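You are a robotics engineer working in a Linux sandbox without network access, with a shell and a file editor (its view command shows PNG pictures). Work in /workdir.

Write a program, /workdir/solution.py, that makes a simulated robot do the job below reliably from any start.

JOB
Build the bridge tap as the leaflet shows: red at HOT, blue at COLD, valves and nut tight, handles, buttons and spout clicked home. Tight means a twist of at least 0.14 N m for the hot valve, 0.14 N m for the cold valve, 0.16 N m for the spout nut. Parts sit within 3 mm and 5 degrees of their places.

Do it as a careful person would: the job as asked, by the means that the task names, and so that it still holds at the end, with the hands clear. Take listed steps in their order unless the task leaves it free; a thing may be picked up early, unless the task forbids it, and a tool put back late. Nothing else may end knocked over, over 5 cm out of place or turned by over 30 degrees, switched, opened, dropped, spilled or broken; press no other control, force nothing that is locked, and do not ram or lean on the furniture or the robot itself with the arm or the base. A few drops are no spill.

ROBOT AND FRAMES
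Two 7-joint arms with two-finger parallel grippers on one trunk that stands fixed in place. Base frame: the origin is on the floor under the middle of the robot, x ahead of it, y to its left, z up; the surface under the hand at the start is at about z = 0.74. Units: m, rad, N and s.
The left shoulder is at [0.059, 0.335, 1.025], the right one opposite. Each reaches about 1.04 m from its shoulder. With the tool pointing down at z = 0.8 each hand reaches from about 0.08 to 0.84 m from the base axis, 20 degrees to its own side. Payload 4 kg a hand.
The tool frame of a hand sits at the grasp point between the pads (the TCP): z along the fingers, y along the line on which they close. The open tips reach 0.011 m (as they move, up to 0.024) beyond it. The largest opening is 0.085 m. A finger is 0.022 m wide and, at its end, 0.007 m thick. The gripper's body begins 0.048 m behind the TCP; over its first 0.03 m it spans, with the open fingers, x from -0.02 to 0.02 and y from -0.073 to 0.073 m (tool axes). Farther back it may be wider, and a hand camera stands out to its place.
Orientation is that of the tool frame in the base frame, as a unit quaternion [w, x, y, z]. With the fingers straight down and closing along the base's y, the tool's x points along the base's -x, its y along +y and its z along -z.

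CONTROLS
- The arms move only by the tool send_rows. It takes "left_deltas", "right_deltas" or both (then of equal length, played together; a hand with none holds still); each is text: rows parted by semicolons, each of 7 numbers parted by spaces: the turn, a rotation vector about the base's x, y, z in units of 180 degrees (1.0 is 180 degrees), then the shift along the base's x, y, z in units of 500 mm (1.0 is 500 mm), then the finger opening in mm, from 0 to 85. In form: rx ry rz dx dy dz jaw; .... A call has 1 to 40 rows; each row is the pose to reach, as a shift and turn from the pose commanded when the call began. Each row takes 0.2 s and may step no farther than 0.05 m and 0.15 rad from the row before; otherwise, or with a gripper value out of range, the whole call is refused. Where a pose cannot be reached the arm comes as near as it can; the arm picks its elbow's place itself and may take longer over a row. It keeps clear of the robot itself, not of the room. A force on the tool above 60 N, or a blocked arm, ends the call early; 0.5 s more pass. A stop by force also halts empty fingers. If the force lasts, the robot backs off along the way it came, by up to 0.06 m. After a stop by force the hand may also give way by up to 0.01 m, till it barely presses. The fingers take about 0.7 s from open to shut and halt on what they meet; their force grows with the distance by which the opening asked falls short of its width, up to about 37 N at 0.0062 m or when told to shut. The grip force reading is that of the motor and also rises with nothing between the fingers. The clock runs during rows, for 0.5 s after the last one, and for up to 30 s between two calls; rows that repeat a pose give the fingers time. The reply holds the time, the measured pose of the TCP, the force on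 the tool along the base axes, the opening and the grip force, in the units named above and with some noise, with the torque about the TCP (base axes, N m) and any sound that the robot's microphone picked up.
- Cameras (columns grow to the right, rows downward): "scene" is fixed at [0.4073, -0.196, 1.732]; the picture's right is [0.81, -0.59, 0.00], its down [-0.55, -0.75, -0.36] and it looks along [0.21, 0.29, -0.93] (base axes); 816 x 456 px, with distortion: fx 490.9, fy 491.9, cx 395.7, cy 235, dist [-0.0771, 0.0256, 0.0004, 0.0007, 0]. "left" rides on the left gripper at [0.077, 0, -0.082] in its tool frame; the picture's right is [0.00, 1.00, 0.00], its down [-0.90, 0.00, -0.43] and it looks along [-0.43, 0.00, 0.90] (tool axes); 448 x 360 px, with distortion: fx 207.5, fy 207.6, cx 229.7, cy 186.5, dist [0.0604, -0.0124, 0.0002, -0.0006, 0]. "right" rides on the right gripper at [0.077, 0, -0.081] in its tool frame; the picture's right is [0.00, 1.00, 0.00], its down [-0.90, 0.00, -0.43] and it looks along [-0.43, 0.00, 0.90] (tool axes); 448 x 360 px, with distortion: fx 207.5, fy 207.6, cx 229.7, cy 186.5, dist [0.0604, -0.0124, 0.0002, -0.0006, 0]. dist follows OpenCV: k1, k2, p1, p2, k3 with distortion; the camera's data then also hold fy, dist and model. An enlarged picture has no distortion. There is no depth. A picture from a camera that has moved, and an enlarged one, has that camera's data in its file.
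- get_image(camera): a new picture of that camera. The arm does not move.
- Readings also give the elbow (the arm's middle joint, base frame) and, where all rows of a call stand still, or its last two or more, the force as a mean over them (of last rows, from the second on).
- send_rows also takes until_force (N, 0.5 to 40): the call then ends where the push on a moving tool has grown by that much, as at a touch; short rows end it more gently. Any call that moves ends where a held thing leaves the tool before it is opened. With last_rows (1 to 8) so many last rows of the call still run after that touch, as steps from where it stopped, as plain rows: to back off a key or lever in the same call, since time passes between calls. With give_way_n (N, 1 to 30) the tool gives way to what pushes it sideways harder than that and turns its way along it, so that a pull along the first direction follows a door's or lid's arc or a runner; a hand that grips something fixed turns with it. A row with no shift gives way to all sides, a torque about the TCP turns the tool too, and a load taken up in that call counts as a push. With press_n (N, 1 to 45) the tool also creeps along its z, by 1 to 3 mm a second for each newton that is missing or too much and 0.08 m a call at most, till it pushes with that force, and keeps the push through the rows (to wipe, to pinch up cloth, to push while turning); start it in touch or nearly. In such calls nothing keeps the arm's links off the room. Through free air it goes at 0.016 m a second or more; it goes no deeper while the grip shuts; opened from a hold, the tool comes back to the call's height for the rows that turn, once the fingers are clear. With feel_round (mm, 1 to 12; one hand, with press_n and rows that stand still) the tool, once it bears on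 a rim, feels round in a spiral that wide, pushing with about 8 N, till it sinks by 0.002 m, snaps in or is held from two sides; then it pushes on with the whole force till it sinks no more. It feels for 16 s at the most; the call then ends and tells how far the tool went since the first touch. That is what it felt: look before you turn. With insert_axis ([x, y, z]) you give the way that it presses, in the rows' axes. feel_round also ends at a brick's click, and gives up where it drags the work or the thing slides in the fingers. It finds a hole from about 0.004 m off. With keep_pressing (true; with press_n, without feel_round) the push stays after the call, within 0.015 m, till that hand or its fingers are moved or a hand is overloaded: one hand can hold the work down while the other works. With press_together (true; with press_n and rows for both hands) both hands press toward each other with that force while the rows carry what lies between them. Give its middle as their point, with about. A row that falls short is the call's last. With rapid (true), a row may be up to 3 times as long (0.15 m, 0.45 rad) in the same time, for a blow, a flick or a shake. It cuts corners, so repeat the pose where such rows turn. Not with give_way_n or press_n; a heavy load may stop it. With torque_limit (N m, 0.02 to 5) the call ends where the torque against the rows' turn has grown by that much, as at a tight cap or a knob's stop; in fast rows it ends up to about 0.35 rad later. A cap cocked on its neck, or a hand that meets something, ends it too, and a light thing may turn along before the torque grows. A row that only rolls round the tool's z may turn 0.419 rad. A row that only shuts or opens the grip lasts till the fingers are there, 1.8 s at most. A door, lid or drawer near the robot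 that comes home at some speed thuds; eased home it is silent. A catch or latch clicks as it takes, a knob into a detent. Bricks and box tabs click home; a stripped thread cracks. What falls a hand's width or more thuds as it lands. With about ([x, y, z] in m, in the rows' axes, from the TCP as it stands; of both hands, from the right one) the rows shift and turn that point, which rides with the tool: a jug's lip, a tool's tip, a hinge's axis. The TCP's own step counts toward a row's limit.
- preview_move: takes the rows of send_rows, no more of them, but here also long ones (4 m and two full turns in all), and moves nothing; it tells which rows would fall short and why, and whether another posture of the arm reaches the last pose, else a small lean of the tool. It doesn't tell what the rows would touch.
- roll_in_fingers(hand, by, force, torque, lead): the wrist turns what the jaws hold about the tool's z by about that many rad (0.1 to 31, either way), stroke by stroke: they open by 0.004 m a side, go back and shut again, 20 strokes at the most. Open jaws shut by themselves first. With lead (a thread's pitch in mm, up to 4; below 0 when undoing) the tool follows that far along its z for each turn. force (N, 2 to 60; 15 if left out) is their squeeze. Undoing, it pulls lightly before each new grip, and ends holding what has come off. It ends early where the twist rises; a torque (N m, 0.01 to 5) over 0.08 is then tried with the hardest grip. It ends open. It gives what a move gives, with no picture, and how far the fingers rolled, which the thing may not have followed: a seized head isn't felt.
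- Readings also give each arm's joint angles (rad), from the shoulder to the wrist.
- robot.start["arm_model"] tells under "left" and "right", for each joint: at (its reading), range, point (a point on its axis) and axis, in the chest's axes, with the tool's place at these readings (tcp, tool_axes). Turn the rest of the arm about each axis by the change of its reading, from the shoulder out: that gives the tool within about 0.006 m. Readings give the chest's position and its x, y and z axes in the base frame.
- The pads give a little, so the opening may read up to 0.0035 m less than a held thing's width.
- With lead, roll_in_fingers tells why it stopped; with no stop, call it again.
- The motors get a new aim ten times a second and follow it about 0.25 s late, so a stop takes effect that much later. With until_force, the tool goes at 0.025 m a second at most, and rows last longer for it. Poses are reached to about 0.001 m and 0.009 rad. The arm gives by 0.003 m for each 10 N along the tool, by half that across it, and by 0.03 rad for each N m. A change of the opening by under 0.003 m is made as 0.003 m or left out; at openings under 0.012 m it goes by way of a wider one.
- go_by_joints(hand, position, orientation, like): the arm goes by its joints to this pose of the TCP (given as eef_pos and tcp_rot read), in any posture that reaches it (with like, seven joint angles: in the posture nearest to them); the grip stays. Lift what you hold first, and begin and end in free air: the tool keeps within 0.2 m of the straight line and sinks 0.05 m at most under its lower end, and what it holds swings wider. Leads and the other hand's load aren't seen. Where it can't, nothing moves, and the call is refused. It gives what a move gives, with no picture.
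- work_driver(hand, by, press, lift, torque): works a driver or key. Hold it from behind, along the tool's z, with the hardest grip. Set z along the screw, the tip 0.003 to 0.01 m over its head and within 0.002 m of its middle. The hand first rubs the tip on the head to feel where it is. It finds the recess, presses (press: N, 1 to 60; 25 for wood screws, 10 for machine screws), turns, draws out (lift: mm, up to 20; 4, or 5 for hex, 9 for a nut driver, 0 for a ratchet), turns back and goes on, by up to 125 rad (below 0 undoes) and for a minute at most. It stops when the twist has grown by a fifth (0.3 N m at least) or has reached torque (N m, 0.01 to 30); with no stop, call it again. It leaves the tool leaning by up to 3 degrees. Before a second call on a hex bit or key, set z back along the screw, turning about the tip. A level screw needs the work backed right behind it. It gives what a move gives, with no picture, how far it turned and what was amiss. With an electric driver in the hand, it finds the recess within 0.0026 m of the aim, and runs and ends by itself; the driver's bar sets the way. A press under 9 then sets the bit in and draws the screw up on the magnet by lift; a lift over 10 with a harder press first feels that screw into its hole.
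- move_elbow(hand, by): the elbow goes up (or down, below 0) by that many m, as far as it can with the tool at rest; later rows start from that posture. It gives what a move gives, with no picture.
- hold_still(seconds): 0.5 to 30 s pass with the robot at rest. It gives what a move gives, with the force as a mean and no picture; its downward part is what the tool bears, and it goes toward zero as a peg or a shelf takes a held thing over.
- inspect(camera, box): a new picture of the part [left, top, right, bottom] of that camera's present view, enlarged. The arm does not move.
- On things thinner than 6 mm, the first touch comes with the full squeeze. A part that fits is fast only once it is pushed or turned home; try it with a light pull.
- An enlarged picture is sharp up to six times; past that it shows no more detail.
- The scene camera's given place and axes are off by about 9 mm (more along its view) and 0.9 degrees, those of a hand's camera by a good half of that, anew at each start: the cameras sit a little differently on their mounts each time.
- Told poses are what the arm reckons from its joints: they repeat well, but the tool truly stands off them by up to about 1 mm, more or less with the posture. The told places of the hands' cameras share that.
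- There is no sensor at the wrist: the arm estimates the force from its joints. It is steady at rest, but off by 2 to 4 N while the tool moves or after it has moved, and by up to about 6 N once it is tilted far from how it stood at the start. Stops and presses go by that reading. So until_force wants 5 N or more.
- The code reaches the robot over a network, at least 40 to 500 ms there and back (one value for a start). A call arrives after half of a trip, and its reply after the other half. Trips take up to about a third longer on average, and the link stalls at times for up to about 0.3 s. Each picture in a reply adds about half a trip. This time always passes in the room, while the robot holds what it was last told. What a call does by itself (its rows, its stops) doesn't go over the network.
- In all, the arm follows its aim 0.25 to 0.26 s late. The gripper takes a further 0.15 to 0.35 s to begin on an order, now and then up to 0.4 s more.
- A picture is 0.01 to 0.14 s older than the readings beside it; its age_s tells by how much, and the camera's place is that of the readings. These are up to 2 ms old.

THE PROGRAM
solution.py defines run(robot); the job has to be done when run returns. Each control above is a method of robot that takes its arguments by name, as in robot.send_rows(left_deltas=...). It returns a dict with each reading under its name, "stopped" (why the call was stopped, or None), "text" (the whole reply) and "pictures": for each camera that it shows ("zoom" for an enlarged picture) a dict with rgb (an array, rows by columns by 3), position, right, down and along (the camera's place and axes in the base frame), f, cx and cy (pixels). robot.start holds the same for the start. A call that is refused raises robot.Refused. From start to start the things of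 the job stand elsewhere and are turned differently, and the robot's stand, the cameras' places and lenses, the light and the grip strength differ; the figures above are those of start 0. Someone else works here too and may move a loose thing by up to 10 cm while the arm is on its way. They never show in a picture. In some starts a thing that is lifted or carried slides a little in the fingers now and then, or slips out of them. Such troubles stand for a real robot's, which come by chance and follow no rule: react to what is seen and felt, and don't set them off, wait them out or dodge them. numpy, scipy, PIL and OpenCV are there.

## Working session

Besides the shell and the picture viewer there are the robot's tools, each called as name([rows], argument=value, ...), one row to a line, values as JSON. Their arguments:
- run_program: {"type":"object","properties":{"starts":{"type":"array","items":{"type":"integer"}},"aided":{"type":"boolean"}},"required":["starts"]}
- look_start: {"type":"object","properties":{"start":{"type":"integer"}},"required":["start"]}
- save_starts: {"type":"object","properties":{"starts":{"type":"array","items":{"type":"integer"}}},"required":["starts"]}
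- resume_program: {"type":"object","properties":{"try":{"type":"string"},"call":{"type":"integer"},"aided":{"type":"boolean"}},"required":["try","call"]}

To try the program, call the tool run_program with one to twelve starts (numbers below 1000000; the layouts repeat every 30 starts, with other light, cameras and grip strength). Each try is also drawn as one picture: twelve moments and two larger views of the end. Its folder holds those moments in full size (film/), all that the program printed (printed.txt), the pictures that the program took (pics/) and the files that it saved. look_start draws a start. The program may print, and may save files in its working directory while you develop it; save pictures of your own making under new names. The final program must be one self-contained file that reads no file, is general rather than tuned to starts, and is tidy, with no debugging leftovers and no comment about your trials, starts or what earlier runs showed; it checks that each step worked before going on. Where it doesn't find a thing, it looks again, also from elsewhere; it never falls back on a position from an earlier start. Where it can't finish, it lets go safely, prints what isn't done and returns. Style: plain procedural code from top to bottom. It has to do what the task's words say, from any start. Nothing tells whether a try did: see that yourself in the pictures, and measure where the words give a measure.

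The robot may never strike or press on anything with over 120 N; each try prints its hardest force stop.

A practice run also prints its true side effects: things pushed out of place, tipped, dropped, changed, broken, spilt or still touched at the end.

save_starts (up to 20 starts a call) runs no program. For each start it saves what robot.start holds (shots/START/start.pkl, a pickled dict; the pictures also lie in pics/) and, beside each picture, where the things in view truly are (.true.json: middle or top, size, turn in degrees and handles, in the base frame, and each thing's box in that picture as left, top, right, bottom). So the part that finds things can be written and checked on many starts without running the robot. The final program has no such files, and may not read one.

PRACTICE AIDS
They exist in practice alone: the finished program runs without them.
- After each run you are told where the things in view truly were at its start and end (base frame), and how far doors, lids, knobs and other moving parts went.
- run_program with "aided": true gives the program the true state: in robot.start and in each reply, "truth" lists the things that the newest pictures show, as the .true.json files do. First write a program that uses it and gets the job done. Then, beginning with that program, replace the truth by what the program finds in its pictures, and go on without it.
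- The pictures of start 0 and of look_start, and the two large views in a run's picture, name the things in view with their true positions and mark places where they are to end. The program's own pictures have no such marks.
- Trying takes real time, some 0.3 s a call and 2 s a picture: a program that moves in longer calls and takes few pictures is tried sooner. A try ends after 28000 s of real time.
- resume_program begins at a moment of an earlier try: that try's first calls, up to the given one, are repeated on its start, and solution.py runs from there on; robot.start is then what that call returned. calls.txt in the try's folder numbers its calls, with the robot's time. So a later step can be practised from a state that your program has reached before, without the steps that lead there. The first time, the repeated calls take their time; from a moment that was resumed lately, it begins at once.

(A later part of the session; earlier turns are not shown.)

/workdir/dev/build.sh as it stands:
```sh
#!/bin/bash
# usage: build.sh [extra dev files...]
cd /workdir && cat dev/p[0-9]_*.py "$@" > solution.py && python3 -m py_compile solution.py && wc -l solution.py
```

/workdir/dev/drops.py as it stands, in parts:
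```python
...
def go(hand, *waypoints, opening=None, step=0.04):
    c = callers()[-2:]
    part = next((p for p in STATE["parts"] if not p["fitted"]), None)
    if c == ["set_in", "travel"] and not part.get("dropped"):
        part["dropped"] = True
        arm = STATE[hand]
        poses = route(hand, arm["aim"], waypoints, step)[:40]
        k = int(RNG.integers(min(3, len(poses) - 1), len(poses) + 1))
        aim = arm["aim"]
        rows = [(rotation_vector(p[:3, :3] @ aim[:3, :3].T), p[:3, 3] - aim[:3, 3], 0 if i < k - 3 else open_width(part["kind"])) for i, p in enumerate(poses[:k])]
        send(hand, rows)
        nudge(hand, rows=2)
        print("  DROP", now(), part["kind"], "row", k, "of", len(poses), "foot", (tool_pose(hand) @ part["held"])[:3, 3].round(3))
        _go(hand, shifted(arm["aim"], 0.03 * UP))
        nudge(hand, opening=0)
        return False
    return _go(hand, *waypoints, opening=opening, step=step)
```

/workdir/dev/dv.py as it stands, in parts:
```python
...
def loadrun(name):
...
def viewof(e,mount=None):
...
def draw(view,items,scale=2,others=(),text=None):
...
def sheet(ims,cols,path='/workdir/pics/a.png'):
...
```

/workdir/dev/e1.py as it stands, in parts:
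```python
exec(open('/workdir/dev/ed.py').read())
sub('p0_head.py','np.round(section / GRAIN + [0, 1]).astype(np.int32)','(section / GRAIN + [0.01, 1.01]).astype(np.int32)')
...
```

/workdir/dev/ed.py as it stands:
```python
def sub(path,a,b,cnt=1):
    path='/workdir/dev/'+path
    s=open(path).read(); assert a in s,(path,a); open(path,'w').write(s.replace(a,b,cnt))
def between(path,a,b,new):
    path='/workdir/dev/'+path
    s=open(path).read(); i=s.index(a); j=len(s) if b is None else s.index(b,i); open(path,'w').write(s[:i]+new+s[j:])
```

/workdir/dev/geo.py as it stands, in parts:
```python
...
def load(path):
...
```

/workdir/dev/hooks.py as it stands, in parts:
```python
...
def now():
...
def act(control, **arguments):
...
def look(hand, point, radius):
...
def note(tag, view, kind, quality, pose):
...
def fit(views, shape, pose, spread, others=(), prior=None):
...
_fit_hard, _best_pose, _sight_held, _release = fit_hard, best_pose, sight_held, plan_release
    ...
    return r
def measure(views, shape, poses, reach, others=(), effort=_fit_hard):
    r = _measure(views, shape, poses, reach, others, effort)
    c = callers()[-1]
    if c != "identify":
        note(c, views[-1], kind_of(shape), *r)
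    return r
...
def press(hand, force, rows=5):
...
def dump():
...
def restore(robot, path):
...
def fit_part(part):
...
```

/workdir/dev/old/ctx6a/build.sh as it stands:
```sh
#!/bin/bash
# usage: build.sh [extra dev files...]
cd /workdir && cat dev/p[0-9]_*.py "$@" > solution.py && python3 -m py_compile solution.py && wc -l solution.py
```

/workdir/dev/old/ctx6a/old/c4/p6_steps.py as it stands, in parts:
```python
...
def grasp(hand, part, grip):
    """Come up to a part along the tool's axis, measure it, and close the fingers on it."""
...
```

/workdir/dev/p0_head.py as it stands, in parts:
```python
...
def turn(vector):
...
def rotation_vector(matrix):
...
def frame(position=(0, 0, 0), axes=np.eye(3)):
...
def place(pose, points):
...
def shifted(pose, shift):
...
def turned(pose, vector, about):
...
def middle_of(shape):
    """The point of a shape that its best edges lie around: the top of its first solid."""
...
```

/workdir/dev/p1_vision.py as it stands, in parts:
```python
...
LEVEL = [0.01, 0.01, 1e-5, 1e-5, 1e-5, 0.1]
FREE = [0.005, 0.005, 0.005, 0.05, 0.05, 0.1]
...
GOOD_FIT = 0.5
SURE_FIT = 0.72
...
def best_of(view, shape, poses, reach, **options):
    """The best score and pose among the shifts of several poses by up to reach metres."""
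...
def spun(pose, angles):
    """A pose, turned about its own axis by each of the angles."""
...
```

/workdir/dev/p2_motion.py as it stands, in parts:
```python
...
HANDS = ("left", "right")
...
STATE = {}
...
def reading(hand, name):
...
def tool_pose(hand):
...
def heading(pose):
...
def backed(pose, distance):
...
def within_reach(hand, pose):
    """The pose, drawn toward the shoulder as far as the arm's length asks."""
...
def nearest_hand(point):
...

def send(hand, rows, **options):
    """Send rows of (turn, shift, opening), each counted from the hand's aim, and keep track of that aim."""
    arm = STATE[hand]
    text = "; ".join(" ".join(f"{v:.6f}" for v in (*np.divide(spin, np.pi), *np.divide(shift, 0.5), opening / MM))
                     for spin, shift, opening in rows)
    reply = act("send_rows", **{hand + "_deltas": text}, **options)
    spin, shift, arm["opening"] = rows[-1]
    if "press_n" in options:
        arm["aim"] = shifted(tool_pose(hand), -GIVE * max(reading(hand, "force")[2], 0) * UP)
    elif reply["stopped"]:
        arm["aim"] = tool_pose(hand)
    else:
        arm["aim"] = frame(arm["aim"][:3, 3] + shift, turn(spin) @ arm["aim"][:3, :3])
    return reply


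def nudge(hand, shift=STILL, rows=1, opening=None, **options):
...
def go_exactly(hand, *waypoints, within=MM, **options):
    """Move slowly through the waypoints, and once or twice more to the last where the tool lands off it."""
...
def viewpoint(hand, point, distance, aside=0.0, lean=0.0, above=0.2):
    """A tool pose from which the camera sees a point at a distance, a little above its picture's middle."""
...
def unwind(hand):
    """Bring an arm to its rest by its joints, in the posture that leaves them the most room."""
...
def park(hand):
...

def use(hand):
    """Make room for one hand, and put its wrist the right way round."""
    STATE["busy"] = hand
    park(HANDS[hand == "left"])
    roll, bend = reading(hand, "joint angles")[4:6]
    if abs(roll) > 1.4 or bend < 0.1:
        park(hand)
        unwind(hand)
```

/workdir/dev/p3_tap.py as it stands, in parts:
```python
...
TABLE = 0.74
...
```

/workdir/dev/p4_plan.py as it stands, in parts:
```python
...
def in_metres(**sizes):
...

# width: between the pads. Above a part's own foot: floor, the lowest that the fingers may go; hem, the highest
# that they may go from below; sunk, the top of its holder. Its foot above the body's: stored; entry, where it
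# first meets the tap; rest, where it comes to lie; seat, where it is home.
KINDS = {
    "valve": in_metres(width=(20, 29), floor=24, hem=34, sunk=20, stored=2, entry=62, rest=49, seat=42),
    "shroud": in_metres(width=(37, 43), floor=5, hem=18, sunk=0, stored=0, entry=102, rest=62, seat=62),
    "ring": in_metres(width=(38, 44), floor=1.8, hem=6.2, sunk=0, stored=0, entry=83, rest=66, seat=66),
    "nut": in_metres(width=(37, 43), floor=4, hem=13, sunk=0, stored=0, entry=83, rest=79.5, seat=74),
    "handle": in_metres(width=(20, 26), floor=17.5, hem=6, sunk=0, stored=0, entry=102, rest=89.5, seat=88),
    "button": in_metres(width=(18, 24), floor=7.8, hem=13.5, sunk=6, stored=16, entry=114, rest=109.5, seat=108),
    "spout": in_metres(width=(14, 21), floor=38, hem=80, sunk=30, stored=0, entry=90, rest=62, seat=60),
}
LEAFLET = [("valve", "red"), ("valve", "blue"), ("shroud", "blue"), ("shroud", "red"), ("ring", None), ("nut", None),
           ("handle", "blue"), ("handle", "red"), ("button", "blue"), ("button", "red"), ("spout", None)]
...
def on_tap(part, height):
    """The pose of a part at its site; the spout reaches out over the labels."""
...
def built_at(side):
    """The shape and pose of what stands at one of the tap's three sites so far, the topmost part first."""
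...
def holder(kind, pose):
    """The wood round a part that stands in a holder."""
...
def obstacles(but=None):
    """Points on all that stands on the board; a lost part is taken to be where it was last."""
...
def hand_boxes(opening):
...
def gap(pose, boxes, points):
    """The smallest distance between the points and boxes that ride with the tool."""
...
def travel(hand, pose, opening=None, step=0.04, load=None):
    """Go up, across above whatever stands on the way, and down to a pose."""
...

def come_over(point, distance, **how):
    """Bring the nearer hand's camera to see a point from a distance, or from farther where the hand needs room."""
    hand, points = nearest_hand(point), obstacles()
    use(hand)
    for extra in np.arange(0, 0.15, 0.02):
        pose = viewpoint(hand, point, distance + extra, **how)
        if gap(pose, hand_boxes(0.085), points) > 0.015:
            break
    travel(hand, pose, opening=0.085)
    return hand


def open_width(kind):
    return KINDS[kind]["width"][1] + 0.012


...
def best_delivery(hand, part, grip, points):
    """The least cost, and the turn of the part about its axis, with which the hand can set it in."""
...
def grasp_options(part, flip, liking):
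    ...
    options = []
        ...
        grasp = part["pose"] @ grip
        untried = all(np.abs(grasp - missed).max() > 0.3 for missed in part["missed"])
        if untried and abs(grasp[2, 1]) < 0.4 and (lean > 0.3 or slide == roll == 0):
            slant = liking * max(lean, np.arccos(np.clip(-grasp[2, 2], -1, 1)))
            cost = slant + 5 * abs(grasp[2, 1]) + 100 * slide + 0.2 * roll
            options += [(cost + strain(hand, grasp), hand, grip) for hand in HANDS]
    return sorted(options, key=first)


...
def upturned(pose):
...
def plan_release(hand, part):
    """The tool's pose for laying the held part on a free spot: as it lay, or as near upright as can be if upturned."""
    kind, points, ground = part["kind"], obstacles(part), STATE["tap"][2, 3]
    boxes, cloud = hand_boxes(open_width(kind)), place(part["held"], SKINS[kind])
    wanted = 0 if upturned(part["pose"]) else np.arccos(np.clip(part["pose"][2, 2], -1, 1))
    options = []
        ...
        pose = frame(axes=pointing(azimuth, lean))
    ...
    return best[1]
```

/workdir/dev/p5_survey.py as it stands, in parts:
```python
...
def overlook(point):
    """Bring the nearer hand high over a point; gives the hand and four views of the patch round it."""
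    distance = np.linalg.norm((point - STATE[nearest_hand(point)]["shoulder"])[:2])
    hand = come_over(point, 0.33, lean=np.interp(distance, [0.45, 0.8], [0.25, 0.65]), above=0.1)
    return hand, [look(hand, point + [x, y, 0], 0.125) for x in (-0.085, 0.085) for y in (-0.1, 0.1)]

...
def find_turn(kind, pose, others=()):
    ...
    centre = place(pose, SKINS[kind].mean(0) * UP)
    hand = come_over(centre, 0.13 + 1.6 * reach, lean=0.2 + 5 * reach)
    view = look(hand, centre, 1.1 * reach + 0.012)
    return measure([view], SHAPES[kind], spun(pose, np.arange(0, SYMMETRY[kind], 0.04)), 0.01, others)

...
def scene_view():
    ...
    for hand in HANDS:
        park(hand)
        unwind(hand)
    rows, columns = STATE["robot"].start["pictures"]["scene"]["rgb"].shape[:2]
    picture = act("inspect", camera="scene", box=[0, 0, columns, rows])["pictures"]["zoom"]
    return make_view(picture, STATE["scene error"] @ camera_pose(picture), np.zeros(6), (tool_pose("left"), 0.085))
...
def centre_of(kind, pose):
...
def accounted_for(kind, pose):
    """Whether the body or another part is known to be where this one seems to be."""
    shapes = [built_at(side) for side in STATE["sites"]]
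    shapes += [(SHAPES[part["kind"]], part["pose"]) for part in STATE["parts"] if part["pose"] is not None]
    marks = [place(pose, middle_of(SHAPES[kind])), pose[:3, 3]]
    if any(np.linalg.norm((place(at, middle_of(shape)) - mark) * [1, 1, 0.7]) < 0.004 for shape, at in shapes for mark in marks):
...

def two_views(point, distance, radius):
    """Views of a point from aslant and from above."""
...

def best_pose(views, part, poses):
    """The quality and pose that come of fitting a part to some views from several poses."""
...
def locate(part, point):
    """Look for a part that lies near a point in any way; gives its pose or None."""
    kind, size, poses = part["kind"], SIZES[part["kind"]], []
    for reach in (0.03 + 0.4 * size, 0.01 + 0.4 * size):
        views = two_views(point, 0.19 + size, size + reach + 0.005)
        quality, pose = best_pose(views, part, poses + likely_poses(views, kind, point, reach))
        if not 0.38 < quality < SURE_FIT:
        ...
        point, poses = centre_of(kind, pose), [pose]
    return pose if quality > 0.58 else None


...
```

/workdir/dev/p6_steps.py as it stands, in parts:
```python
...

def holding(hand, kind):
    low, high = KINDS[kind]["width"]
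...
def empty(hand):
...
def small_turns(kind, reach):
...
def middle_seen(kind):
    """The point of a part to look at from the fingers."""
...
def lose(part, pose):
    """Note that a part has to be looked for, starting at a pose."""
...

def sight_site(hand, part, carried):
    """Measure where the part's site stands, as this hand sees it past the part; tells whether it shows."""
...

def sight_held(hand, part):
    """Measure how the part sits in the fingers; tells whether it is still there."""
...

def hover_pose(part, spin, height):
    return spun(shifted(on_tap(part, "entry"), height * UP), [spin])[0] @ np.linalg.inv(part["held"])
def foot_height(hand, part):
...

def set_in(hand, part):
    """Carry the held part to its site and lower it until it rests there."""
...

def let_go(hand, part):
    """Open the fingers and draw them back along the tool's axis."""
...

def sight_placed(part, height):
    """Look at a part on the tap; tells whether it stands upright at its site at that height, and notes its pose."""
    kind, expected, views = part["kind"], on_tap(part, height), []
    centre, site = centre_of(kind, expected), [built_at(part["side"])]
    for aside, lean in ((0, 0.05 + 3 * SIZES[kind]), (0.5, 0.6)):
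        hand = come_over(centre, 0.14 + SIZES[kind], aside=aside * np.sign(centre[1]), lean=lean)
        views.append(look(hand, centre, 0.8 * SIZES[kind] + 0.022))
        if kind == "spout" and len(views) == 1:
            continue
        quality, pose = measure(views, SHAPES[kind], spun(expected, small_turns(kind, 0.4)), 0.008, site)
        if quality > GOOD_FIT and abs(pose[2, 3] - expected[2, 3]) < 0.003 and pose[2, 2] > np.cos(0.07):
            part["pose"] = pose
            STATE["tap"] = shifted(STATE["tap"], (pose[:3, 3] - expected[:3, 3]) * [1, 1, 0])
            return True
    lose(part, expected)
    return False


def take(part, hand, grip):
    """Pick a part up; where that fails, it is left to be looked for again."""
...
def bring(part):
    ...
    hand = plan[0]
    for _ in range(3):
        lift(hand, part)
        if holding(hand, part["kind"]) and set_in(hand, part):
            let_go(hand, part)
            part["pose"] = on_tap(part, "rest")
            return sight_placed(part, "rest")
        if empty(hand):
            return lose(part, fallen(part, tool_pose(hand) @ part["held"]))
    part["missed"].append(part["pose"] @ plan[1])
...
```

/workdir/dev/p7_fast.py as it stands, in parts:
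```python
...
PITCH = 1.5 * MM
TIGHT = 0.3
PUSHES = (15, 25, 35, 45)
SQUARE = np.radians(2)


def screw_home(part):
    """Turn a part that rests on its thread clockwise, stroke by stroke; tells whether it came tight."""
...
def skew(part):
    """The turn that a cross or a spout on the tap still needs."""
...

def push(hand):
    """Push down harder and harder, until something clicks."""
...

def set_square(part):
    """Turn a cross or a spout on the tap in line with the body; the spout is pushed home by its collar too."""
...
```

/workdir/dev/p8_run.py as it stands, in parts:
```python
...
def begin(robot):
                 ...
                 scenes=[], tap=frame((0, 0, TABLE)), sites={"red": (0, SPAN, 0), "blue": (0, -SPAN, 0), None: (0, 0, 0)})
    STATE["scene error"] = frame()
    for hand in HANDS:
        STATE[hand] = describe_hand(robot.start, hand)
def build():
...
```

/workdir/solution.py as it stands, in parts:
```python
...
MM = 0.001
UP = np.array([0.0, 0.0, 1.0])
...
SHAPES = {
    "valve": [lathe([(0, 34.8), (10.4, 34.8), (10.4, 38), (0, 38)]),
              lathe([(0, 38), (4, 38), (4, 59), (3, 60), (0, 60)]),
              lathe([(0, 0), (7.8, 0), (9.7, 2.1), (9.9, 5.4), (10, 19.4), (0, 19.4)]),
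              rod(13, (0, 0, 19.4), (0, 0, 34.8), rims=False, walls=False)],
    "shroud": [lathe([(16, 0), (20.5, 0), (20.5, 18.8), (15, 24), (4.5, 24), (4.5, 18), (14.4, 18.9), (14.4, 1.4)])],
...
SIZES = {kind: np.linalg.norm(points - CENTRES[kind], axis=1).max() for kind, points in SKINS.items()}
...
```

```bash
cd /workdir && grep -h -B3 "screwed" runs/019_start1[6-9]/printed.txt runs/019_start2[0-3]/printed.txt | grep -E "rolled|screwed|stopped" | sed -e 's/stopped in row/row/' -e "s/\['make_fast', 'screw_home'\]//" -e "s/\['screw_home', 'screw_home'\]//" | cut -c1-190 | head -70; python3 - <<'E'
import pickle,glob
for f in sorted(glob.glob('/workdir/runs/019_*/log.pkl')):
    d=pickle.load(open(f,'rb'))
    ts=[t for e in d['log'] for t in (e['truth'] or []) if t['name']=='tap body']
    print(f[-18:-8],ts[0]['centre'],ts[0]['yaw'],ts[-1]['centre'],ts[-1]['yaw'],sorted({t['yaw'] for t in ts}))
E
```

```text
   ! #108 191s  {'stopped': 'row 4 (left hand): the torque grew by the amount asked'}
   ! #109 201s  {'stopped': 'the twist at the wrist rose to the torque asked for', 'fingers rolled': 0.0}
  screwed True #110 203s took 87 strokes 7
   ! #153 311s  {'stopped': 'row 12 (right hand): the torque grew by the amount asked'}
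   ! #154 322s  {'stopped': 'the twist at the wrist rose to the torque asked for', 'fingers rolled': 0.017}
  screwed True #155 324s took 84 strokes 6
   ! #259 501s  {'stopped': 'row 8 (right hand): the torque grew by the amount asked'}
   ! #260 513s  {'stopped': 'the twist at the wrist rose to the torque asked for', 'fingers rolled': 0.017}
  screwed True #261 514s took 72 strokes 5
   ! #109 194s  {'stopped': 'row 3 (left hand): the torque grew by the amount asked'}
   ! #110 205s  {'stopped': 'the twist at the wrist rose to the torque asked for', 'fingers rolled': 0.0}
  screwed True #111 206s took 88 strokes 7
   ! #153 313s  {'stopped': 'row 12 (right hand): the torque grew by the amount asked'}
   ! #154 324s  {'stopped': 'the twist at the wrist rose to the torque asked for', 'fingers rolled': 0.192}
  screwed True #155 325s took 81 strokes 6
   ! #260 504s  {'stopped': 'row 8 (right hand): the torque grew by the amount asked'}
   ! #261 516s  {'stopped': 'the twist at the wrist rose to the torque asked for', 'fingers rolled': 0.017}
  screwed True #262 518s took 72 strokes 5
   ! #117 215s  {'stopped': 'row 3 (left hand): the torque grew by the amount asked'}
   ! #118 226s  {'stopped': 'the twist at the wrist rose to the torque asked for', 'fingers rolled': 0.0}
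  screwed True #119 227s took 90 strokes 7
   ! #150 320s  {'fingers rolled': 6.999}
   ! #151 353s  {'fingers rolled': 6.999}
   ! #152 390s  {'stopped': 'the twist at the wrist rose to the torque asked for', 'fingers rolled': 4.363}
  screwed True #153 392s took 127 strokes 2
   ! #258 572s  {'stopped': 'row 7 (right hand): the torque grew by the amount asked'}
   ! #259 584s  {'stopped': 'the twist at the wrist rose to the torque asked for', 'fingers rolled': 0.017}
  screwed True #260 586s took 72 strokes 5
   ! #93 191s  {'fingers rolled': 6.999}
   ! #94 225s  {'fingers rolled': 6.999}
   ! #95 262s  {'stopped': 'the twist at the wrist rose to the torque asked for', 'fingers rolled': 5.236}
  screwed True #96 264s took 130 strokes 2
   ! #141 384s  {'stopped': 'row 3 (right hand): the torque grew by the amount asked'}
   ! #142 396s  {'stopped': 'the twist at the wrist rose to the torque asked for', 'fingers rolled': 0.0}
  screwed True #143 397s took 94 strokes 7
   ! #248 601s  {'stopped': 'row 8 (right hand): the torque grew by the amount asked'}
   ! #249 614s  {'stopped': 'the twist at the wrist rose to the torque asked for', 'fingers rolled': 0.0}
  screwed True #250 615s took 73 strokes 5
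   ! #106 206s  {'stopped': 'row 3 (left hand): the torque grew by the amount asked'}
   ! #107 217s  {'stopped': 'the twist at the wrist rose to the torque asked for', 'fingers rolled': 0.0}
  screwed True #108 219s took 91 strokes 7
   ! #155 339s  {'stopped': 'row 3 (right hand): the torque grew by the amount asked'}
   ! #156 350s  {'stopped': 'the twist at the wrist rose to the torque asked for', 'fingers rolled': 0.0}
  screwed True #157 351s took 88 strokes 7
   ! #260 538s  {'stopped': 'row 8 (right hand): the torque grew by the amount asked'}
   ! #261 550s  {'stopped': 'the twist at the wrist rose to the torque asked for', 'fingers rolled': 0.0}
  screwed True #262 552s took 69 strokes 5
   ! #106 210s  {'stopped': 'row 3 (left hand): the torque grew by the amount asked'}
   ! #107 222s  {'stopped': 'the twist at the wrist rose to the torque asked for', 'fingers rolled': 0.0}
  screwed True #108 223s took 91 strokes 7
   ! #140 327s  {'fingers rolled': 6.999}
   ! #141 370s  {'fingers rolled': 6.999}
   ! #142 396s  {'stopped': 'the twist at the wrist rose to the torque asked for', 'fingers rolled': 2.827}
  screwed True #143 397s took 130 strokes 2
   ! #246 576s  {'stopped': 'row 8 (right hand): the torque grew by the amount asked'}
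   ! #247 610s  {'fingers rolled': 6.999}
   ! #248 626s  {'stopped': 'the twist at the wrist rose to the torque asked for', 'fingers rolled': 1.169}
  screwed True #249 627s took 86 strokes 3
   ! #106 208s  {'stopped': 'row 4 (left hand): the torque grew by the amount asked'}
   ! #107 220s  {'stopped': 'the twist at the wrist rose to the torque asked for', 'fingers rolled': 0.017}
  screwed True #108 221s took 92 strokes 7
   ! #154 345s  {'stopped': 'row 3 (right hand): the torque grew by the amount asked'}
   ! #155 357s  {'stopped': 'the twist at the wrist rose to the torque asked for', 'fingers rolled': 0.0}
  screwed True #156 358s took 96 strokes 7
   ! #280 585s  {'stopped': 'row 8 (right hand): the torque grew by the amount asked'}
   ! #281 597s  {'stopped': 'the twist at the wrist rose to the torque asked for', 'fingers rolled': 0.017}
  screwed True #282 598s took 71 strokes 5
19_start16 [0.665, 0.0, 0.792] -90.0 [0.666, 0.0, 0.792] -90.0 [-90.0]
19_start17 [0.665, 0.0, 0.792] -90.0 [0.666, 0.0, 0.792] -90.0 [-90.0]
19_start18 [0.665, 0.0, 0.792] -90.0 [0.666, 0.0, 0.792] -90.0 [-90.0]
19_start19 [0.665, 0.0, 0.792] -90.0 [0.666, 0.0, 0.792] -90.0 [-90.0]
19_start20 [0.665, 0.0, 0.792] -90.0 [0.665, 0.0, 0.792] -90.0 [-90.0]
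19_start22 [0.665, 0.0, 0.792] -90.0 [0.665, 0.0, 0.792] -90.0 [-90.0]
19_start23 [0.665, 0.0, 0.792] -90.0 [0.666, 0.0, 0.792] -90.0 [-90.0]
19_start24 [0.665, 0.0, 0.792] -90.0 [0.666, 0.0, 0.792] -90.0 [-90.0]
19_start25 [0.665, 0.0, 0.792] -90.0 [0.665, 0.0, 0.792] -90.0 [-90.0]
19_start26 [0.665, 0.0, 0.792] -90.0 [0.666, -0.001, 0.792] -90.0 [-90.0]
19_start27 [0.665, 0.0, 0.792] -90.0 [0.665, 0.0, 0.792] -90.0 [-90.0]
19_start28 [0.665, 0.0, 0.792] -90.0 [0.665, 0.0, 0.792] -90.0 [-90.0]
```

```bash
cd /workdir && mkdir -p dev/old/ctx7a && cp dev/p*.py dev/hooks.py dev/old/ctx7a/ && python3 - <<'E'
exec(open('dev/ed.py').read())
# --- motion
sub('p2_motion.py','''def send(hand, rows''','''def other_hand(hand):
    return HANDS[hand == "left"]


def inward(hand):
    """The sense of a turn from straight ahead toward the other hand's side."""
    return -np.sign(STATE[hand]["shoulder"][1])


def send(hand, rows''')
sub('p2_motion.py','park(HANDS[hand == "left"])','park(other_hand(hand))')
# --- plan
between('p4_plan.py','# width: between the pads.','LEAFLET =','''# width: between the pads. Above a part's own foot: floor, the lowest that the fingers may go; hem, the highest
# that they may go from below; sunk, the top of its holder. Its foot above the body's: stored; entry, where it
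# first meets the tap; led, below which it has found its way in; rest, where it comes to lie; seat, where it is home.
KINDS = {
    "valve": in_metres(width=(20, 29), floor=24, hem=34, sunk=20, stored=2, entry=62, led=52, rest=49, seat=42),
    "shroud": in_metres(width=(37, 43), floor=5, hem=18, sunk=0, stored=0, entry=102, led=65, rest=62, seat=62),
    "ring": in_metres(width=(38, 44), floor=1.8, hem=6.2, sunk=0, stored=0, entry=83, led=69, rest=66, seat=66),
    "nut": in_metres(width=(37, 43), floor=4, hem=13, sunk=0, stored=0, entry=83, led=81.3, rest=79.5, seat=74),
    "handle": in_metres(width=(20, 26), floor=17.5, hem=6, sunk=0, stored=0, entry=102, led=92.5, rest=89.5, seat=88),
    "button": in_metres(width=(18, 24), floor=7.8, hem=13.5, sunk=6, stored=16, entry=114, led=111.8, rest=109.5, seat=108),
    "spout": in_metres(width=(14, 21), floor=38, hem=80, sunk=30, stored=0, entry=90, led=70, rest=62, seat=60),
}
''')
between('p4_plan.py','def come_over(','def open_width','''def come_over(hand, point, distance, **how):
    """Bring a hand's camera to see a point from a distance, or from farther where the hand needs room."""
    points = obstacles()
    for extra in np.arange(0, 0.15, 0.02):
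        pose = viewpoint(hand, point, distance + extra, **how)
        if gap(pose, hand_boxes(0.085), points) > 0.015:
            break
    travel(hand, pose, opening=0.085)


def views_from(hand, point, distance, radius, *ways):
    """Views of a point, each from as far round toward the hand's own side and as far aslant as a way says."""
    views = []
    for aside, lean in ways:
        come_over(hand, point, distance, aside=aside * inward(hand), lean=lean)
        views.append(look(hand, point, radius))
    return views


''')
sub('p4_plan.py','''        untried = all(np.abs(grasp - missed).max() > 0.3 for missed in part["missed"])
        if untried and abs(grasp[2, 1]) < 0.4 and (lean > 0.3 or slide == roll == 0):
            slant = liking * max(lean, np.arccos(np.clip(-grasp[2, 2], -1, 1)))
            cost = slant + 5 * abs(grasp[2, 1]) + 100 * slide + 0.2 * roll
''','''        if abs(grasp[2, 1]) < 0.4 and (lean > 0.3 or slide == roll == 0):
            slant = liking * max(lean, np.arccos(np.clip(-grasp[2, 2], -1, 1)))
            failures = sum(np.abs(grasp - missed).max() < 0.3 for missed in part["missed"])
            cost = slant + 5 * abs(grasp[2, 1]) + 100 * slide + 0.2 * roll + 1.5 * failures
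''')
sub('p2_motion.py','''def use(hand):
    """Make room for one hand, and put its wrist the right way round."""''','''def use(hand):
    """Make room for one hand, and put its wrist the right way round; gives that hand."""''')
sub('p2_motion.py','''        park(hand)
        unwind(hand)
''','''        park(hand)
        unwind(hand)
    return hand
''')
# --- survey
sub('p5_survey.py','''    distance = np.linalg.norm((point - STATE[nearest_hand(point)]["shoulder"])[:2])
    hand = come_over(point, 0.33, lean=np.interp(distance, [0.45, 0.8], [0.25, 0.65]), above=0.1)
''','''    hand = use(nearest_hand(point))
    distance = np.linalg.norm((point - STATE[hand]["shoulder"])[:2])
    come_over(hand, point, 0.33, lean=np.interp(distance, [0.45, 0.8], [0.25, 0.65]), above=0.1)
''')
sub('p5_survey.py','''    hand = come_over(centre, 0.13 + 1.6 * reach, lean=0.2 + 5 * reach)
    view = look(hand, centre, 1.1 * reach + 0.012)
    return measure([view], SHAPES''','''    views = views_from(use(nearest_hand(centre)), centre, 0.13 + 1.6 * reach, 1.1 * reach + 0.012, (0, 0.2 + 5 * reach))
    return measure(views, SHAPES''')
between('p5_survey.py','def two_views','def best_pose','')
sub('p5_survey.py','''    kind, size, poses = part["kind"], SIZES[part["kind"]], []
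    for reach in (0.03 + 0.4 * size, 0.01 + 0.4 * size):
        views = two_views(point, 0.19 + size, size + reach + 0.005)
''','''    kind, size = part["kind"], SIZES[part["kind"]]
    poses = [pose for pose in (part["last"], on_tap(part, "rest"))
             if pose is not None and np.linalg.norm((centre_of(kind, pose) - point)[:2]) < size]
    for reach in (0.03 + 0.4 * size, 0.01 + 0.4 * size):
        views = views_from(use(nearest_hand(point)), point, 0.19 + size, size + reach + 0.005, (0.4, 0.8), (0, 0.1))
''')
sub('p5_survey.py','''    """Whether the body or another part is known to be where this one seems to be."""
''','''    """Whether the body or another part is known to be where this one seems to be."""
    if kind == "spout":
        return False
''')
E
grep -n "two_views\|come_over" dev/p*.py; python3 - <<'E'
import numpy as np
# old sense: aside*sign(y): for the left hand (y>0) that is a turn outward
print()
E
```

```text
dev/p4_plan.py:103:def come_over(hand, point, distance, **how):
dev/p4_plan.py:117:        come_over(hand, point, distance, aside=aside * inward(hand), lean=lean)
dev/p5_survey.py:13:    come_over(hand, point, 0.33, lean=np.interp(distance, [0.45, 0.8], [0.25, 0.65]), above=0.1)
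dev/p6_steps.py:146:        hand = come_over(centre, 0.14 + SIZES[kind], aside=aside * np.sign(centre[1]), lean=lean)
```

```bash
cd /workdir && python3 - <<'E'
exec(open('dev/ed.py').read())
between('p6_steps.py','def sight_site','def hover_pose','''def held_views(hand, part):
    """Views of a held part: by the hand's own camera or, as the spout's arch blocks that, by the other hand's."""
    kind, tool = part["kind"], tool_pose(hand)
    if kind != "spout":
        return [look(hand, place(tool @ part["held"], middle_seen(kind)), max(0.036, 0.7 * SIZES[kind]))]
    views = views_from(other_hand(hand), place(tool @ part["held"], [0.04, 0, 0.05]), 0.25, 0.125, *SIDE_VIEWS)
    park(other_hand(hand))
    return [dict(view, fingers=(tool, float(reading(hand, "grip_width")))) for view in views]


def sight_held(hand, part, views):
    """Measure how the part sits in the fingers; tells whether it is still there."""
    kind, shape, tool = part["kind"], SHAPES[part["kind"]], views[0]["fingers"][0]
    expected, best = tool @ part["held"], (0, None)
    # A part may have slid between the pads, and turned about the line on which they close.
    for tips, reach, spread in (([0], 0.005, 0.002), (np.arange(-0.5, 0.51, 0.1), 0.015, 0.005)):
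        poses = [turned(pose, tip * tool[:3, 1], place(pose, middle_seen(kind)))
                 for tip in tips for pose in spun(expected, small_turns(kind, 0.12))]
        for pose in best_of(views[-1], shape, poses, reach, level=False)[1], expected:
            if best[0] < SURE_FIT:
                best = max(best, fit_hard(views, shape, pose, [spread] * 3 + [0.1] * 3, prior=expected), key=first)
    if best[0] > GOOD_FIT:
        part["held"] = np.linalg.inv(tool) @ best[1]
    return best[0] > GOOD_FIT and holding(hand, kind)


def sight_site(hand, part, views):
    """Measure where the part's site stands, as some views show it past the held part; tells whether it shows."""
    shape, pose = built_at(part["side"])
    others = [(SHAPES[part["kind"]], tool_pose(hand) @ part["held"])]
    start = best_of(views[-1], shape, [pose], 0.012, others=others)[1]
    quality, found, _ = fit(views, shape, start, LEVEL if len(views) == 1 else FREE, others)
    if quality > 0.4:
        STATE["tap"] = shifted(STATE["tap"], (place(found, middle_of(shape)) - place(pose, middle_of(shape))) * [1, 1, 0])
    return quality > 0.4


''')
between('p6_steps.py','def set_in','def let_go','''def line_up(hand, part):
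    """Carry the held part to just above its site, measuring both on the way."""
    spin = best_delivery(hand, part, np.linalg.inv(part["held"]), obstacles(part))[1]
    near, (shape, site) = hover_pose(part, spin, 0.025), built_at(part["side"])
    if part["kind"] == "spout":
        travel(hand, hover_pose(part, spin, 0.018), step=0.035, load=part)
        views = holding(hand, "spout") and held_views(hand, part)
        seen = views and sight_held(hand, part, views) and sight_site(hand, part, views)
    else:
        travel(hand, within_reach(hand, shifted(near, turn(heading(near) * UP) @ [-0.045, 0, 0])), step=0.035, load=part)
        seen = (holding(hand, part["kind"]) and sight_held(hand, part, held_views(hand, part))
                and sight_site(hand, part, [look(hand, place(site, middle_of(shape)), 0.04)])
                and go(hand, hover_pose(part, spin, 0.012), hover_pose(part, spin, 0.008), step=0.025)
                and sight_held(hand, part, held_views(hand, part)))
    return seen and go_exactly(hand, hover_pose(part, spin, 0.003), within=0.7 * MM)


def set_in(hand, part):
    """Lower the held part into its site, feeling round for the way if need be; tells whether it found that."""
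    sizes = KINDS[part["kind"]]
    rows = int(6 + (sizes["entry"] - sizes["rest"]) / 0.003)
    press(hand, 8, rows)
    if foot_height(hand, part) > sizes["led"]:
        nudge(hand, rows=5, press_n=10, insert_axis=[0, 0, -1], feel_round=3)
        press(hand, 8, rows)
    return foot_height(hand, part) < sizes["led"]


def push(hand):
    """Push down harder and harder, until something clicks."""
    for force in PUSHES:
        if not STATE["clicked"]:
            press(hand, force)
    for _ in range(2):
        if not STATE["clicked"] and 35 < reading(hand, "force")[2] < 50:
            nudge(hand, -0.003 * UP, rows=4)


''')
between('p7_fast.py','def push(hand)','def set_square','')
sub('p7_fast.py','PUSHES = (15, 25, 35, 45)\n','')
sub('p6_steps.py','def holding(hand, kind):','''PUSHES = (15, 25, 35, 45)
SIDE_VIEWS = ((0.45, 0.8), (1.2, 1.25))


def holding(hand, kind):''')
between('p6_steps.py','def sight_placed','def take','''def sight_placed(part, height):
    """Look at a part on the tap; tells whether it stands upright at its site at that height, and notes its pose."""
    kind, expected, views = part["kind"], on_tap(part, height), []
    centre, size = centre_of(kind, expected), SIZES[kind]
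    hand = use(nearest_hand(centre))
    for ways in ([SIDE_VIEWS, [(0.8, 1.0)]] if kind == "spout" else [[(0, 0.05 + 3 * size)], [(0.5, 0.6)]]):
        views += views_from(hand, centre, 0.14 + 1.15 * size, size + 0.018, *ways)
        quality, pose = measure(views, SHAPES[kind], spun(expected, small_turns(kind, 0.4)), 0.008, [built_at(part["side"])])
        if quality > GOOD_FIT and abs(pose[2, 3] - expected[2, 3]) < max(0.003, size / 20) and pose[2, 2] > np.cos(0.07):
            part["pose"] = pose
            STATE["tap"] = shifted(STATE["tap"], (pose[:3, 3] - expected[:3, 3]) * [1, 1, 0])
            return True
    lose(part, expected)
    return False


''')
sub('p6_steps.py','''        if holding(hand, part["kind"]) and set_in(hand, part):
            let_go(hand, part)
            part["pose"] = on_tap(part, "rest")
            return sight_placed(part, "rest")
''','''        if holding(hand, part["kind"]) and line_up(hand, part) and set_in(hand, part):
            if part["kind"] == "spout":
                push(hand)
            let_go(hand, part)
            part["pose"] = on_tap(part, "rest")
            return STATE["clicked"] or sight_placed(part, "rest")
''')
sub('p7_fast.py','''    for _ in range(3):
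        reply = act("roll_in_fingers", hand=hand, by=7, force=20, torque=TIGHT, lead=PITCH / MM)
        STATE[hand].update(aim=tool_pose(hand), opening=float(reading(hand, "grip_width")))
        if reply["stopped"]:
            break
    go(hand, shifted(STATE[hand]["aim"], 0.04 * UP), step=0.02)
    return "twist" in str(reply["stopped"])
''','''    # It is tight when a fresh grip can hardly turn it with the whole torque.
    for _ in range(7):
        reply = act("roll_in_fingers", hand=hand, by=7, force=20, torque=TIGHT, lead=PITCH / MM)
        STATE[hand].update(aim=tool_pose(hand), opening=float(reading(hand, "grip_width")))
        firm = "twist" in str(reply["stopped"])
        if reply["stopped"] and (not firm or reply["fingers rolled"] < 0.1):
            break
    go(hand, shifted(STATE[hand]["aim"], 0.04 * UP), step=0.02)
    return firm
''')
# hooks
between('hooks.py','def sight_held(hand, part):','def measure','''def sight_held(hand, part, views):
    global fit_hard
    tries, before = [], part["held"].copy()
    def spy(views, *a, **k):
        tries.append((*_fit_hard(views, *a, **k), views[0])); return tries[-1][:2]
    fit_hard = spy
    try: r = _sight_held(hand, part, views)
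    finally: fit_hard = _fit_hard
    if tries:
        q, pose, view = max(tries, key=first); note("sight_held%d" % len(tries), view, part["kind"], q, pose)
        for v in views[1:]: v["entry"]["fits"].append(("sight_held", part["kind"], q, pose))
        d = place(part["held"], middle_seen(part["kind"])) - place(before, middle_seen(part["kind"])); a = rotation_vector(part["held"][:3, :3] @ before[:3, :3].T)
        if np.abs(d).max() > 0.0015 or np.abs(a[:2]).max() > 0.035: print("   SLID", (d * 1e3).round(1), np.degrees(a).round(1))
    return r
''')
sub('drops.py','["set_in", "travel"]','["line_up", "travel"]')
E
grep -n "PART 10" runs/019_start{16,19,20,23,24,25}/printed.txt; ls runs/019_start16/*.pkl | head -3; cat dev/r*.py | grep -n "restore" | head; ls dev
```

```text
runs/019_start16/printed.txt:137:PART 10 spout None #417 719s
runs/019_start19/printed.txt:137:PART 10 spout None #405 861s
runs/019_start20/printed.txt:129:PART 10 spout None #388 737s
runs/019_start23/printed.txt:140:PART 10 spout None #424 810s
runs/019_start24/printed.txt:129:PART 10 spout None #387 695s
runs/019_start25/printed.txt:141:PART 10 spout None #428 845s
runs/019_start16/log.pkl
runs/019_start16/state_0.pkl
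runs/019_start16/state_1.pkl
build.sh
cal1.py
cal2.py
dims.py
drops.py
dv.py
e1.py
ed.py
geo.py
hooks.py
lib0.py
mont.py
old
p0_head.py
p1_vision.py
p2_motion.py
p3_tap.py
p4_plan.py
p5_survey.py
p6_steps.py
p7_fast.py
p8_run.py
refine.py
refine2.py
refine3.py
refine4.py
refine5.py
refine6.py
reg.py
t1.py
t10.py
t11.py
t12.py
t13.py
t14.py
t15.py
t16.py
t2.py
t3.py
t4.py
t5.py
t6.py
t7.py
t8.py
t9.py
x1.py
x2.py
x3.py
x4.py
x5.py
```

```bash
cd /workdir && cat > dev/resume.py <<'E'


def run(robot):
    restore(robot, RESUME)
    for key, value in RESUME_DEFAULTS.items(): STATE.setdefault(key, value)
    try:
        for part in STATE["parts"]:
            if not part["fitted"]:
                part["fitted"] = fit_part(part)
                if not part["fitted"]: break
        for hand in HANDS: park(hand)
    finally:
        dump(); print("END", now(), "".join("+" if p["fitted"] else "-" for p in STATE["parts"]))
RESUME_DEFAULTS = {}
E
echo 'RESUME = "/workdir/runs/019_start16/state_10.pkl"' > dev/which.py; dev/build.sh dev/hooks.py dev/resume.py dev/which.py; sed -n 415,420p runs/019_start16/calls.txt | cut -c1-150
```

```text
1737 solution.py
415 718.0 s inspect
416 719.1 s send_rows
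417 719.2 s inspect
418 721.7 s send_rows
419 722.7 s go_by_joints
420 723.7 s go_by_joints
```

resume_program(try="019_start16", call=417, aided=true)

```text
start 16: the program crashed; ended at 724 s after 3 calls; force stops 0; side effects: none; picture: runs/020_start16/film.png
truly, at the start (base frame, m): valve shroud middle [0.595, 0.27, 0.763], turned -90.0 degrees; valve shroud middle [0.675, 0.27, 0.763], turned -90.0 degrees; bearing ring middle [0.755, 0.27, 0.755], turned -90.0 degrees; hot valve middle [0.66, 0.18, 0.783], turned -90.0 degrees; hot handle middle [0.595, -0.28, 0.764], turned -90.0 degrees; hot button middle [0.765, 0.18, 0.775], turned -90.0 degrees; cold valve middle [0.595, 0.18, 0.783], turned -90.0 degrees; cold handle middle [0.695, -0.28, 0.764], turned -70.0 degrees; cold button middle [0.715, 0.18, 0.775], turned -90.0 degrees; spout nut middle [0.57, -0.185, 0.759], turned -90.0 degrees; swivel spout middle [0.82, -0.074, 0.828], turned 180.0 degrees; tap body middle [0.665, 0.0, 0.792], turned -90.0 degrees; tap board middle [0.685, 0.0, 0.761], turned -90.0 degrees
truly, at the end (base frame, m): valve shroud middle [0.666, -0.075, 0.825], turned -120.0 degrees; valve shroud middle [0.667, 0.075, 0.825], turned -120.0 degrees; bearing ring middle [0.666, 0.001, 0.821], turned -120.0 degrees; hot valve middle [0.666, 0.075, 0.823], turned -104.0 degrees; hot handle middle [0.666, 0.075, 0.852], turned -89.0 degrees; hot button middle [0.666, 0.075, 0.867], turned -106.0 degrees; cold valve middle [0.666, -0.075, 0.823], turned -103.0 degrees; cold handle middle [0.666, -0.075, 0.852], turned -90.0 degrees; cold button middle [0.666, -0.075, 0.867], turned -135.0 degrees; spout nut middle [0.666, 0.0, 0.833], turned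 -74.0 degrees; swivel spout middle [0.821, -0.074, 0.828], turned 179.0 degrees
PART 10 spout None #417 719s
END #420 724s ++++++++++-
Traceback (most recent call last):
  File "solution.py", line 1731, in run
    part["fitted"] = fit_part(part)
                     ~~~~~~~~^^^^^^
  File "solution.py", line 1716, in fit_part
    return _fit_part(part)
  File "solution.py", line 1550, in fit_part
    STATE["scenes"].append(scene_view())
                           ~~~~~~~~~~^^
  File "solution.py", line 1090, in scene_view
    rows, columns = STATE["robot"].start["pictures"]["scene"]["rgb"].shape[:2]
                    ~~~~~~~~~~~~~~~~~~~~~~~~~~~~~~~~^^^^^^^^^
KeyError: 'scene'
```

```bash
cd /workdir && python3 - <<'E'
exec(open('dev/ed.py').read())
s=open('dev/p5_survey.py').read()
if 'STATE["robot"].start["pictures"]["scene"]' in s:
    sub('p5_survey.py','''    rows, columns = STATE["robot"].start["pictures"]["scene"]["rgb"].shape[:2]
    picture = act("inspect", camera="scene", box=[0, 0, columns, rows])["pictures"]["zoom"]
''','''    picture = act("inspect", camera="scene", box=[0, 0, *STATE["scene size"]])["pictures"]["zoom"]
''')
    sub('p8_run.py','''    STATE["scene error"] = frame()
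''','''    STATE.update({"scene error": frame(), "scene size": robot.start["pictures"]["scene"]["rgb"].shape[1::-1]})
''')
    sub('resume.py','RESUME_DEFAULTS = {}','RESUME_DEFAULTS = {"scene size": (816, 456)}')
E
python3 -c "
from PIL import Image; print(Image.open('/workdir/runs/019_start16/pics/000_scene.png').size)"; dev/build.sh dev/hooks.py dev/resume.py dev/which.py
```

```text
(816, 456)
1736 solution.py
```

resume_program(try="019_start16", call=417, aided=true)

```text
start 16: the program ran to its end; ended at 772 s after 31 calls; force stops 0; side effects: none; picture: runs/021_start16/film.png
truly, at the start (base frame, m): valve shroud middle [0.595, 0.27, 0.763], turned -90.0 degrees; valve shroud middle [0.675, 0.27, 0.763], turned -90.0 degrees; bearing ring middle [0.755, 0.27, 0.755], turned -90.0 degrees; hot valve middle [0.66, 0.18, 0.783], turned -90.0 degrees; hot handle middle [0.595, -0.28, 0.764], turned -90.0 degrees; hot button middle [0.765, 0.18, 0.775], turned -90.0 degrees; cold valve middle [0.595, 0.18, 0.783], turned -90.0 degrees; cold handle middle [0.695, -0.28, 0.764], turned -70.0 degrees; cold button middle [0.715, 0.18, 0.775], turned -90.0 degrees; spout nut middle [0.57, -0.185, 0.759], turned -90.0 degrees; swivel spout middle [0.82, -0.074, 0.828], turned 180.0 degrees; tap body middle [0.665, 0.0, 0.792], turned -90.0 degrees; tap board middle [0.685, 0.0, 0.761], turned -90.0 degrees
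truly, at the end (base frame, m): valve shroud middle [0.666, -0.075, 0.825], turned -120.0 degrees; valve shroud middle [0.667, 0.075, 0.825], turned -120.0 degrees; bearing ring middle [0.666, 0.001, 0.821], turned -120.0 degrees; hot handle middle [0.666, 0.075, 0.852], turned -89.0 degrees; hot button middle [0.666, 0.075, 0.867], turned -106.0 degrees; cold handle middle [0.666, -0.075, 0.852], turned -90.0 degrees; cold button middle [0.666, -0.075, 0.867], turned -135.0 degrees; spout nut middle [0.666, 0.0, 0.833], turned -74.0 degrees; swivel spout middle [0.612, 0.001, 0.889], turned -91.0 degrees
PART 10 spout None #417 719s
  plan True ('right', 'lean 0.80 cam 0.72 tilt 0.79 twist -0.00') cpu 0.3
  close_look   #423 727s spout  q 0.74 [ 820.4 -131.   751.7] tilt 2>85 yaw 88.2 | [0.821, -0.074, 0.828] 0.748 y179.0 t2
  sight_held1  #432 744s spout  q 0.80 [666.9   1.2 861.2] tilt 0>-0 yaw -177.7 | [0.612, -0.002, 0.938] 0.86 y-89.0 t0
   SLID [ 2.1  1.  -0.7] [ 1.6  0.  -1.5]
  sight_site   #432 744s site   q 0.67 [668.    0.9 751.5] tilt 1>-0 yaw -0.1 | [0.666, 0.0, 0.792] 0.751 y-90.0 t0
  press 8 foot ['62.7'] #437 753s right [0.6685, -0.0098, 0.8749] F [-3.6, 1.5, 6.1] w 0.0179
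  press 15 foot ['62.7'] #438 755s right [0.6685, -0.01, 0.8748] F [-5.2, -0.1, 13.4] w 0.0179
  press 25 foot ['62.5'] #439 756s right [0.6686, -0.0102, 0.8746] F [-7.6, -1.9, 23.9] w 0.0179
   ! #440 758s ['press', 'press'] {'heard': 'snap'}
  press 35 foot ['61.5'] #440 758s right [0.6682, -0.0104, 0.8735] F [-10.7, -5.5, 33.3] w 0.0179
  sight_placed #447 767s spout  q 0.84 [665.8  -0.2 811.9] tilt 0>0 yaw 179.1 | [0.612, 0.001, 0.889] 0.811 y-91.0 t0
END #448 772s +++++++++++
```

```bash
cd /workdir && python3 - <<'E'
exec(open('/workdir/dev/dv.py').read())
d=loadrun('021_start16'); ims=[]
for e in d['looks']:
    if e.get('hand') and ('held_views' in e['tag'] or 'sight_placed' in e['tag']):
        f=e['fits'] or next(x['fits'] for x in d['looks'] if x['n']>e['n'] and x.get('fits'))
        ims.append(draw(viewof(e),[(SHAPES['spout'],f[0][3])],1,text=e['n']))
sheet(ims,4)
E
```

```text
(no output)
```

View /workdir/pics/a.png

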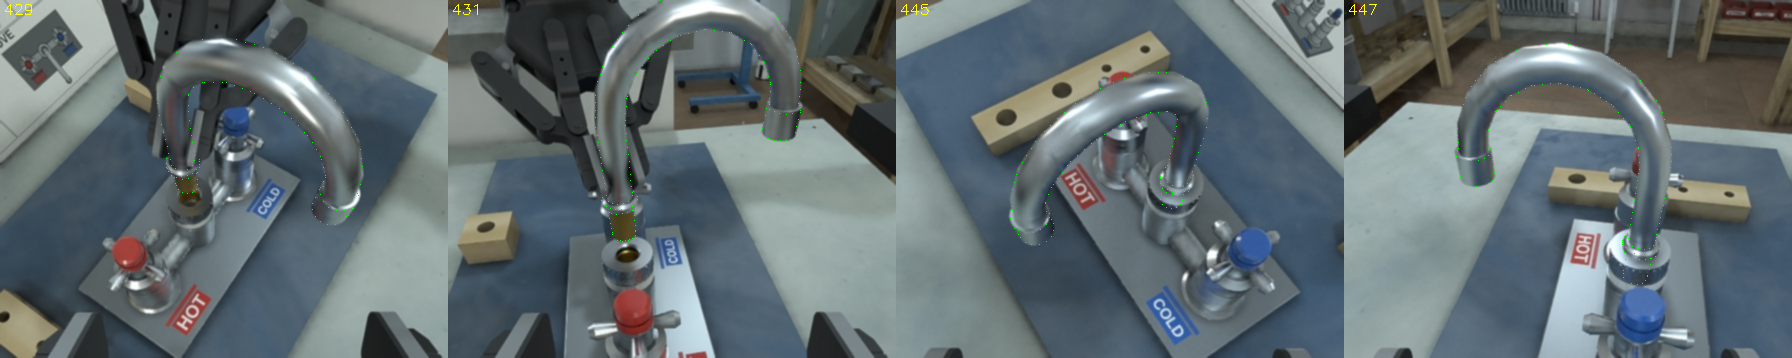

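```bash
cd /workdir && python3 - <<'E'
exec(open('dev/ed.py').read())
sub('p6_steps.py','[0.04, 0, 0.05]','[0.04, 0, 0.06]')
# ring is the same either way up
sub('p5_survey.py','''    return pose if quality > 0.58 else None
''','''    if quality < 0.58:
        return None
    same_both_ways = kind == "ring" and pose[2, 2] < 0
    return turned(pose, np.pi * pose[:3, 0], centre_of(kind, pose)) if same_both_ways else pose
''')
sub('p4_plan.py','''    """The tool's pose for laying the held part on a free spot: as it lay, or as near upright as can be if upturned."""''',
'''    """The tool's pose for laying the held part on a free spot: as it lay or, if that was upturned, on its side."""''')
sub('p4_plan.py','''    wanted = 0 if upturned(part["pose"]) else np.arccos''','''    wanted = np.pi / 2 if upturned(part["pose"]) else np.arccos''')
between('p8_run.py','def run(robot):',None,'''def withdraw(hand):
    """Lower whatever a hand still holds until it rests, let go of it, and move clear."""
    if STATE[hand]["opening"] == 0 and not empty(hand):
        nudge(hand, (TABLE - reading(hand, "eef_pos")[2]) * UP, rows=40, until_force=8)
        nudge(hand, opening=reading(hand, "grip_width") + 0.012)
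        go(hand, backed(STATE[hand]["aim"], 0.05))
    park(hand)


def report():
    for part in STATE["parts"]:
        name = {"red": "hot ", "blue": "cold ", None: ""}[part["side"]] + part["kind"]
        if not part["fitted"]:
            print(f"Not done: the {name} is not fitted.")
        elif abs(skew(part)) > np.radians(5):
            print(f"Not done: the {name} has clicked home askew.")


def run(robot):
    begin(robot)
    try:
        build()
    except robot.Refused as refusal:
        print("A move was refused:", refusal)
    for hand in HANDS:
        withdraw(hand)
    report()
''')
E
dev/build.sh dev/hooks.py
```

```text
1743 solution.py
```

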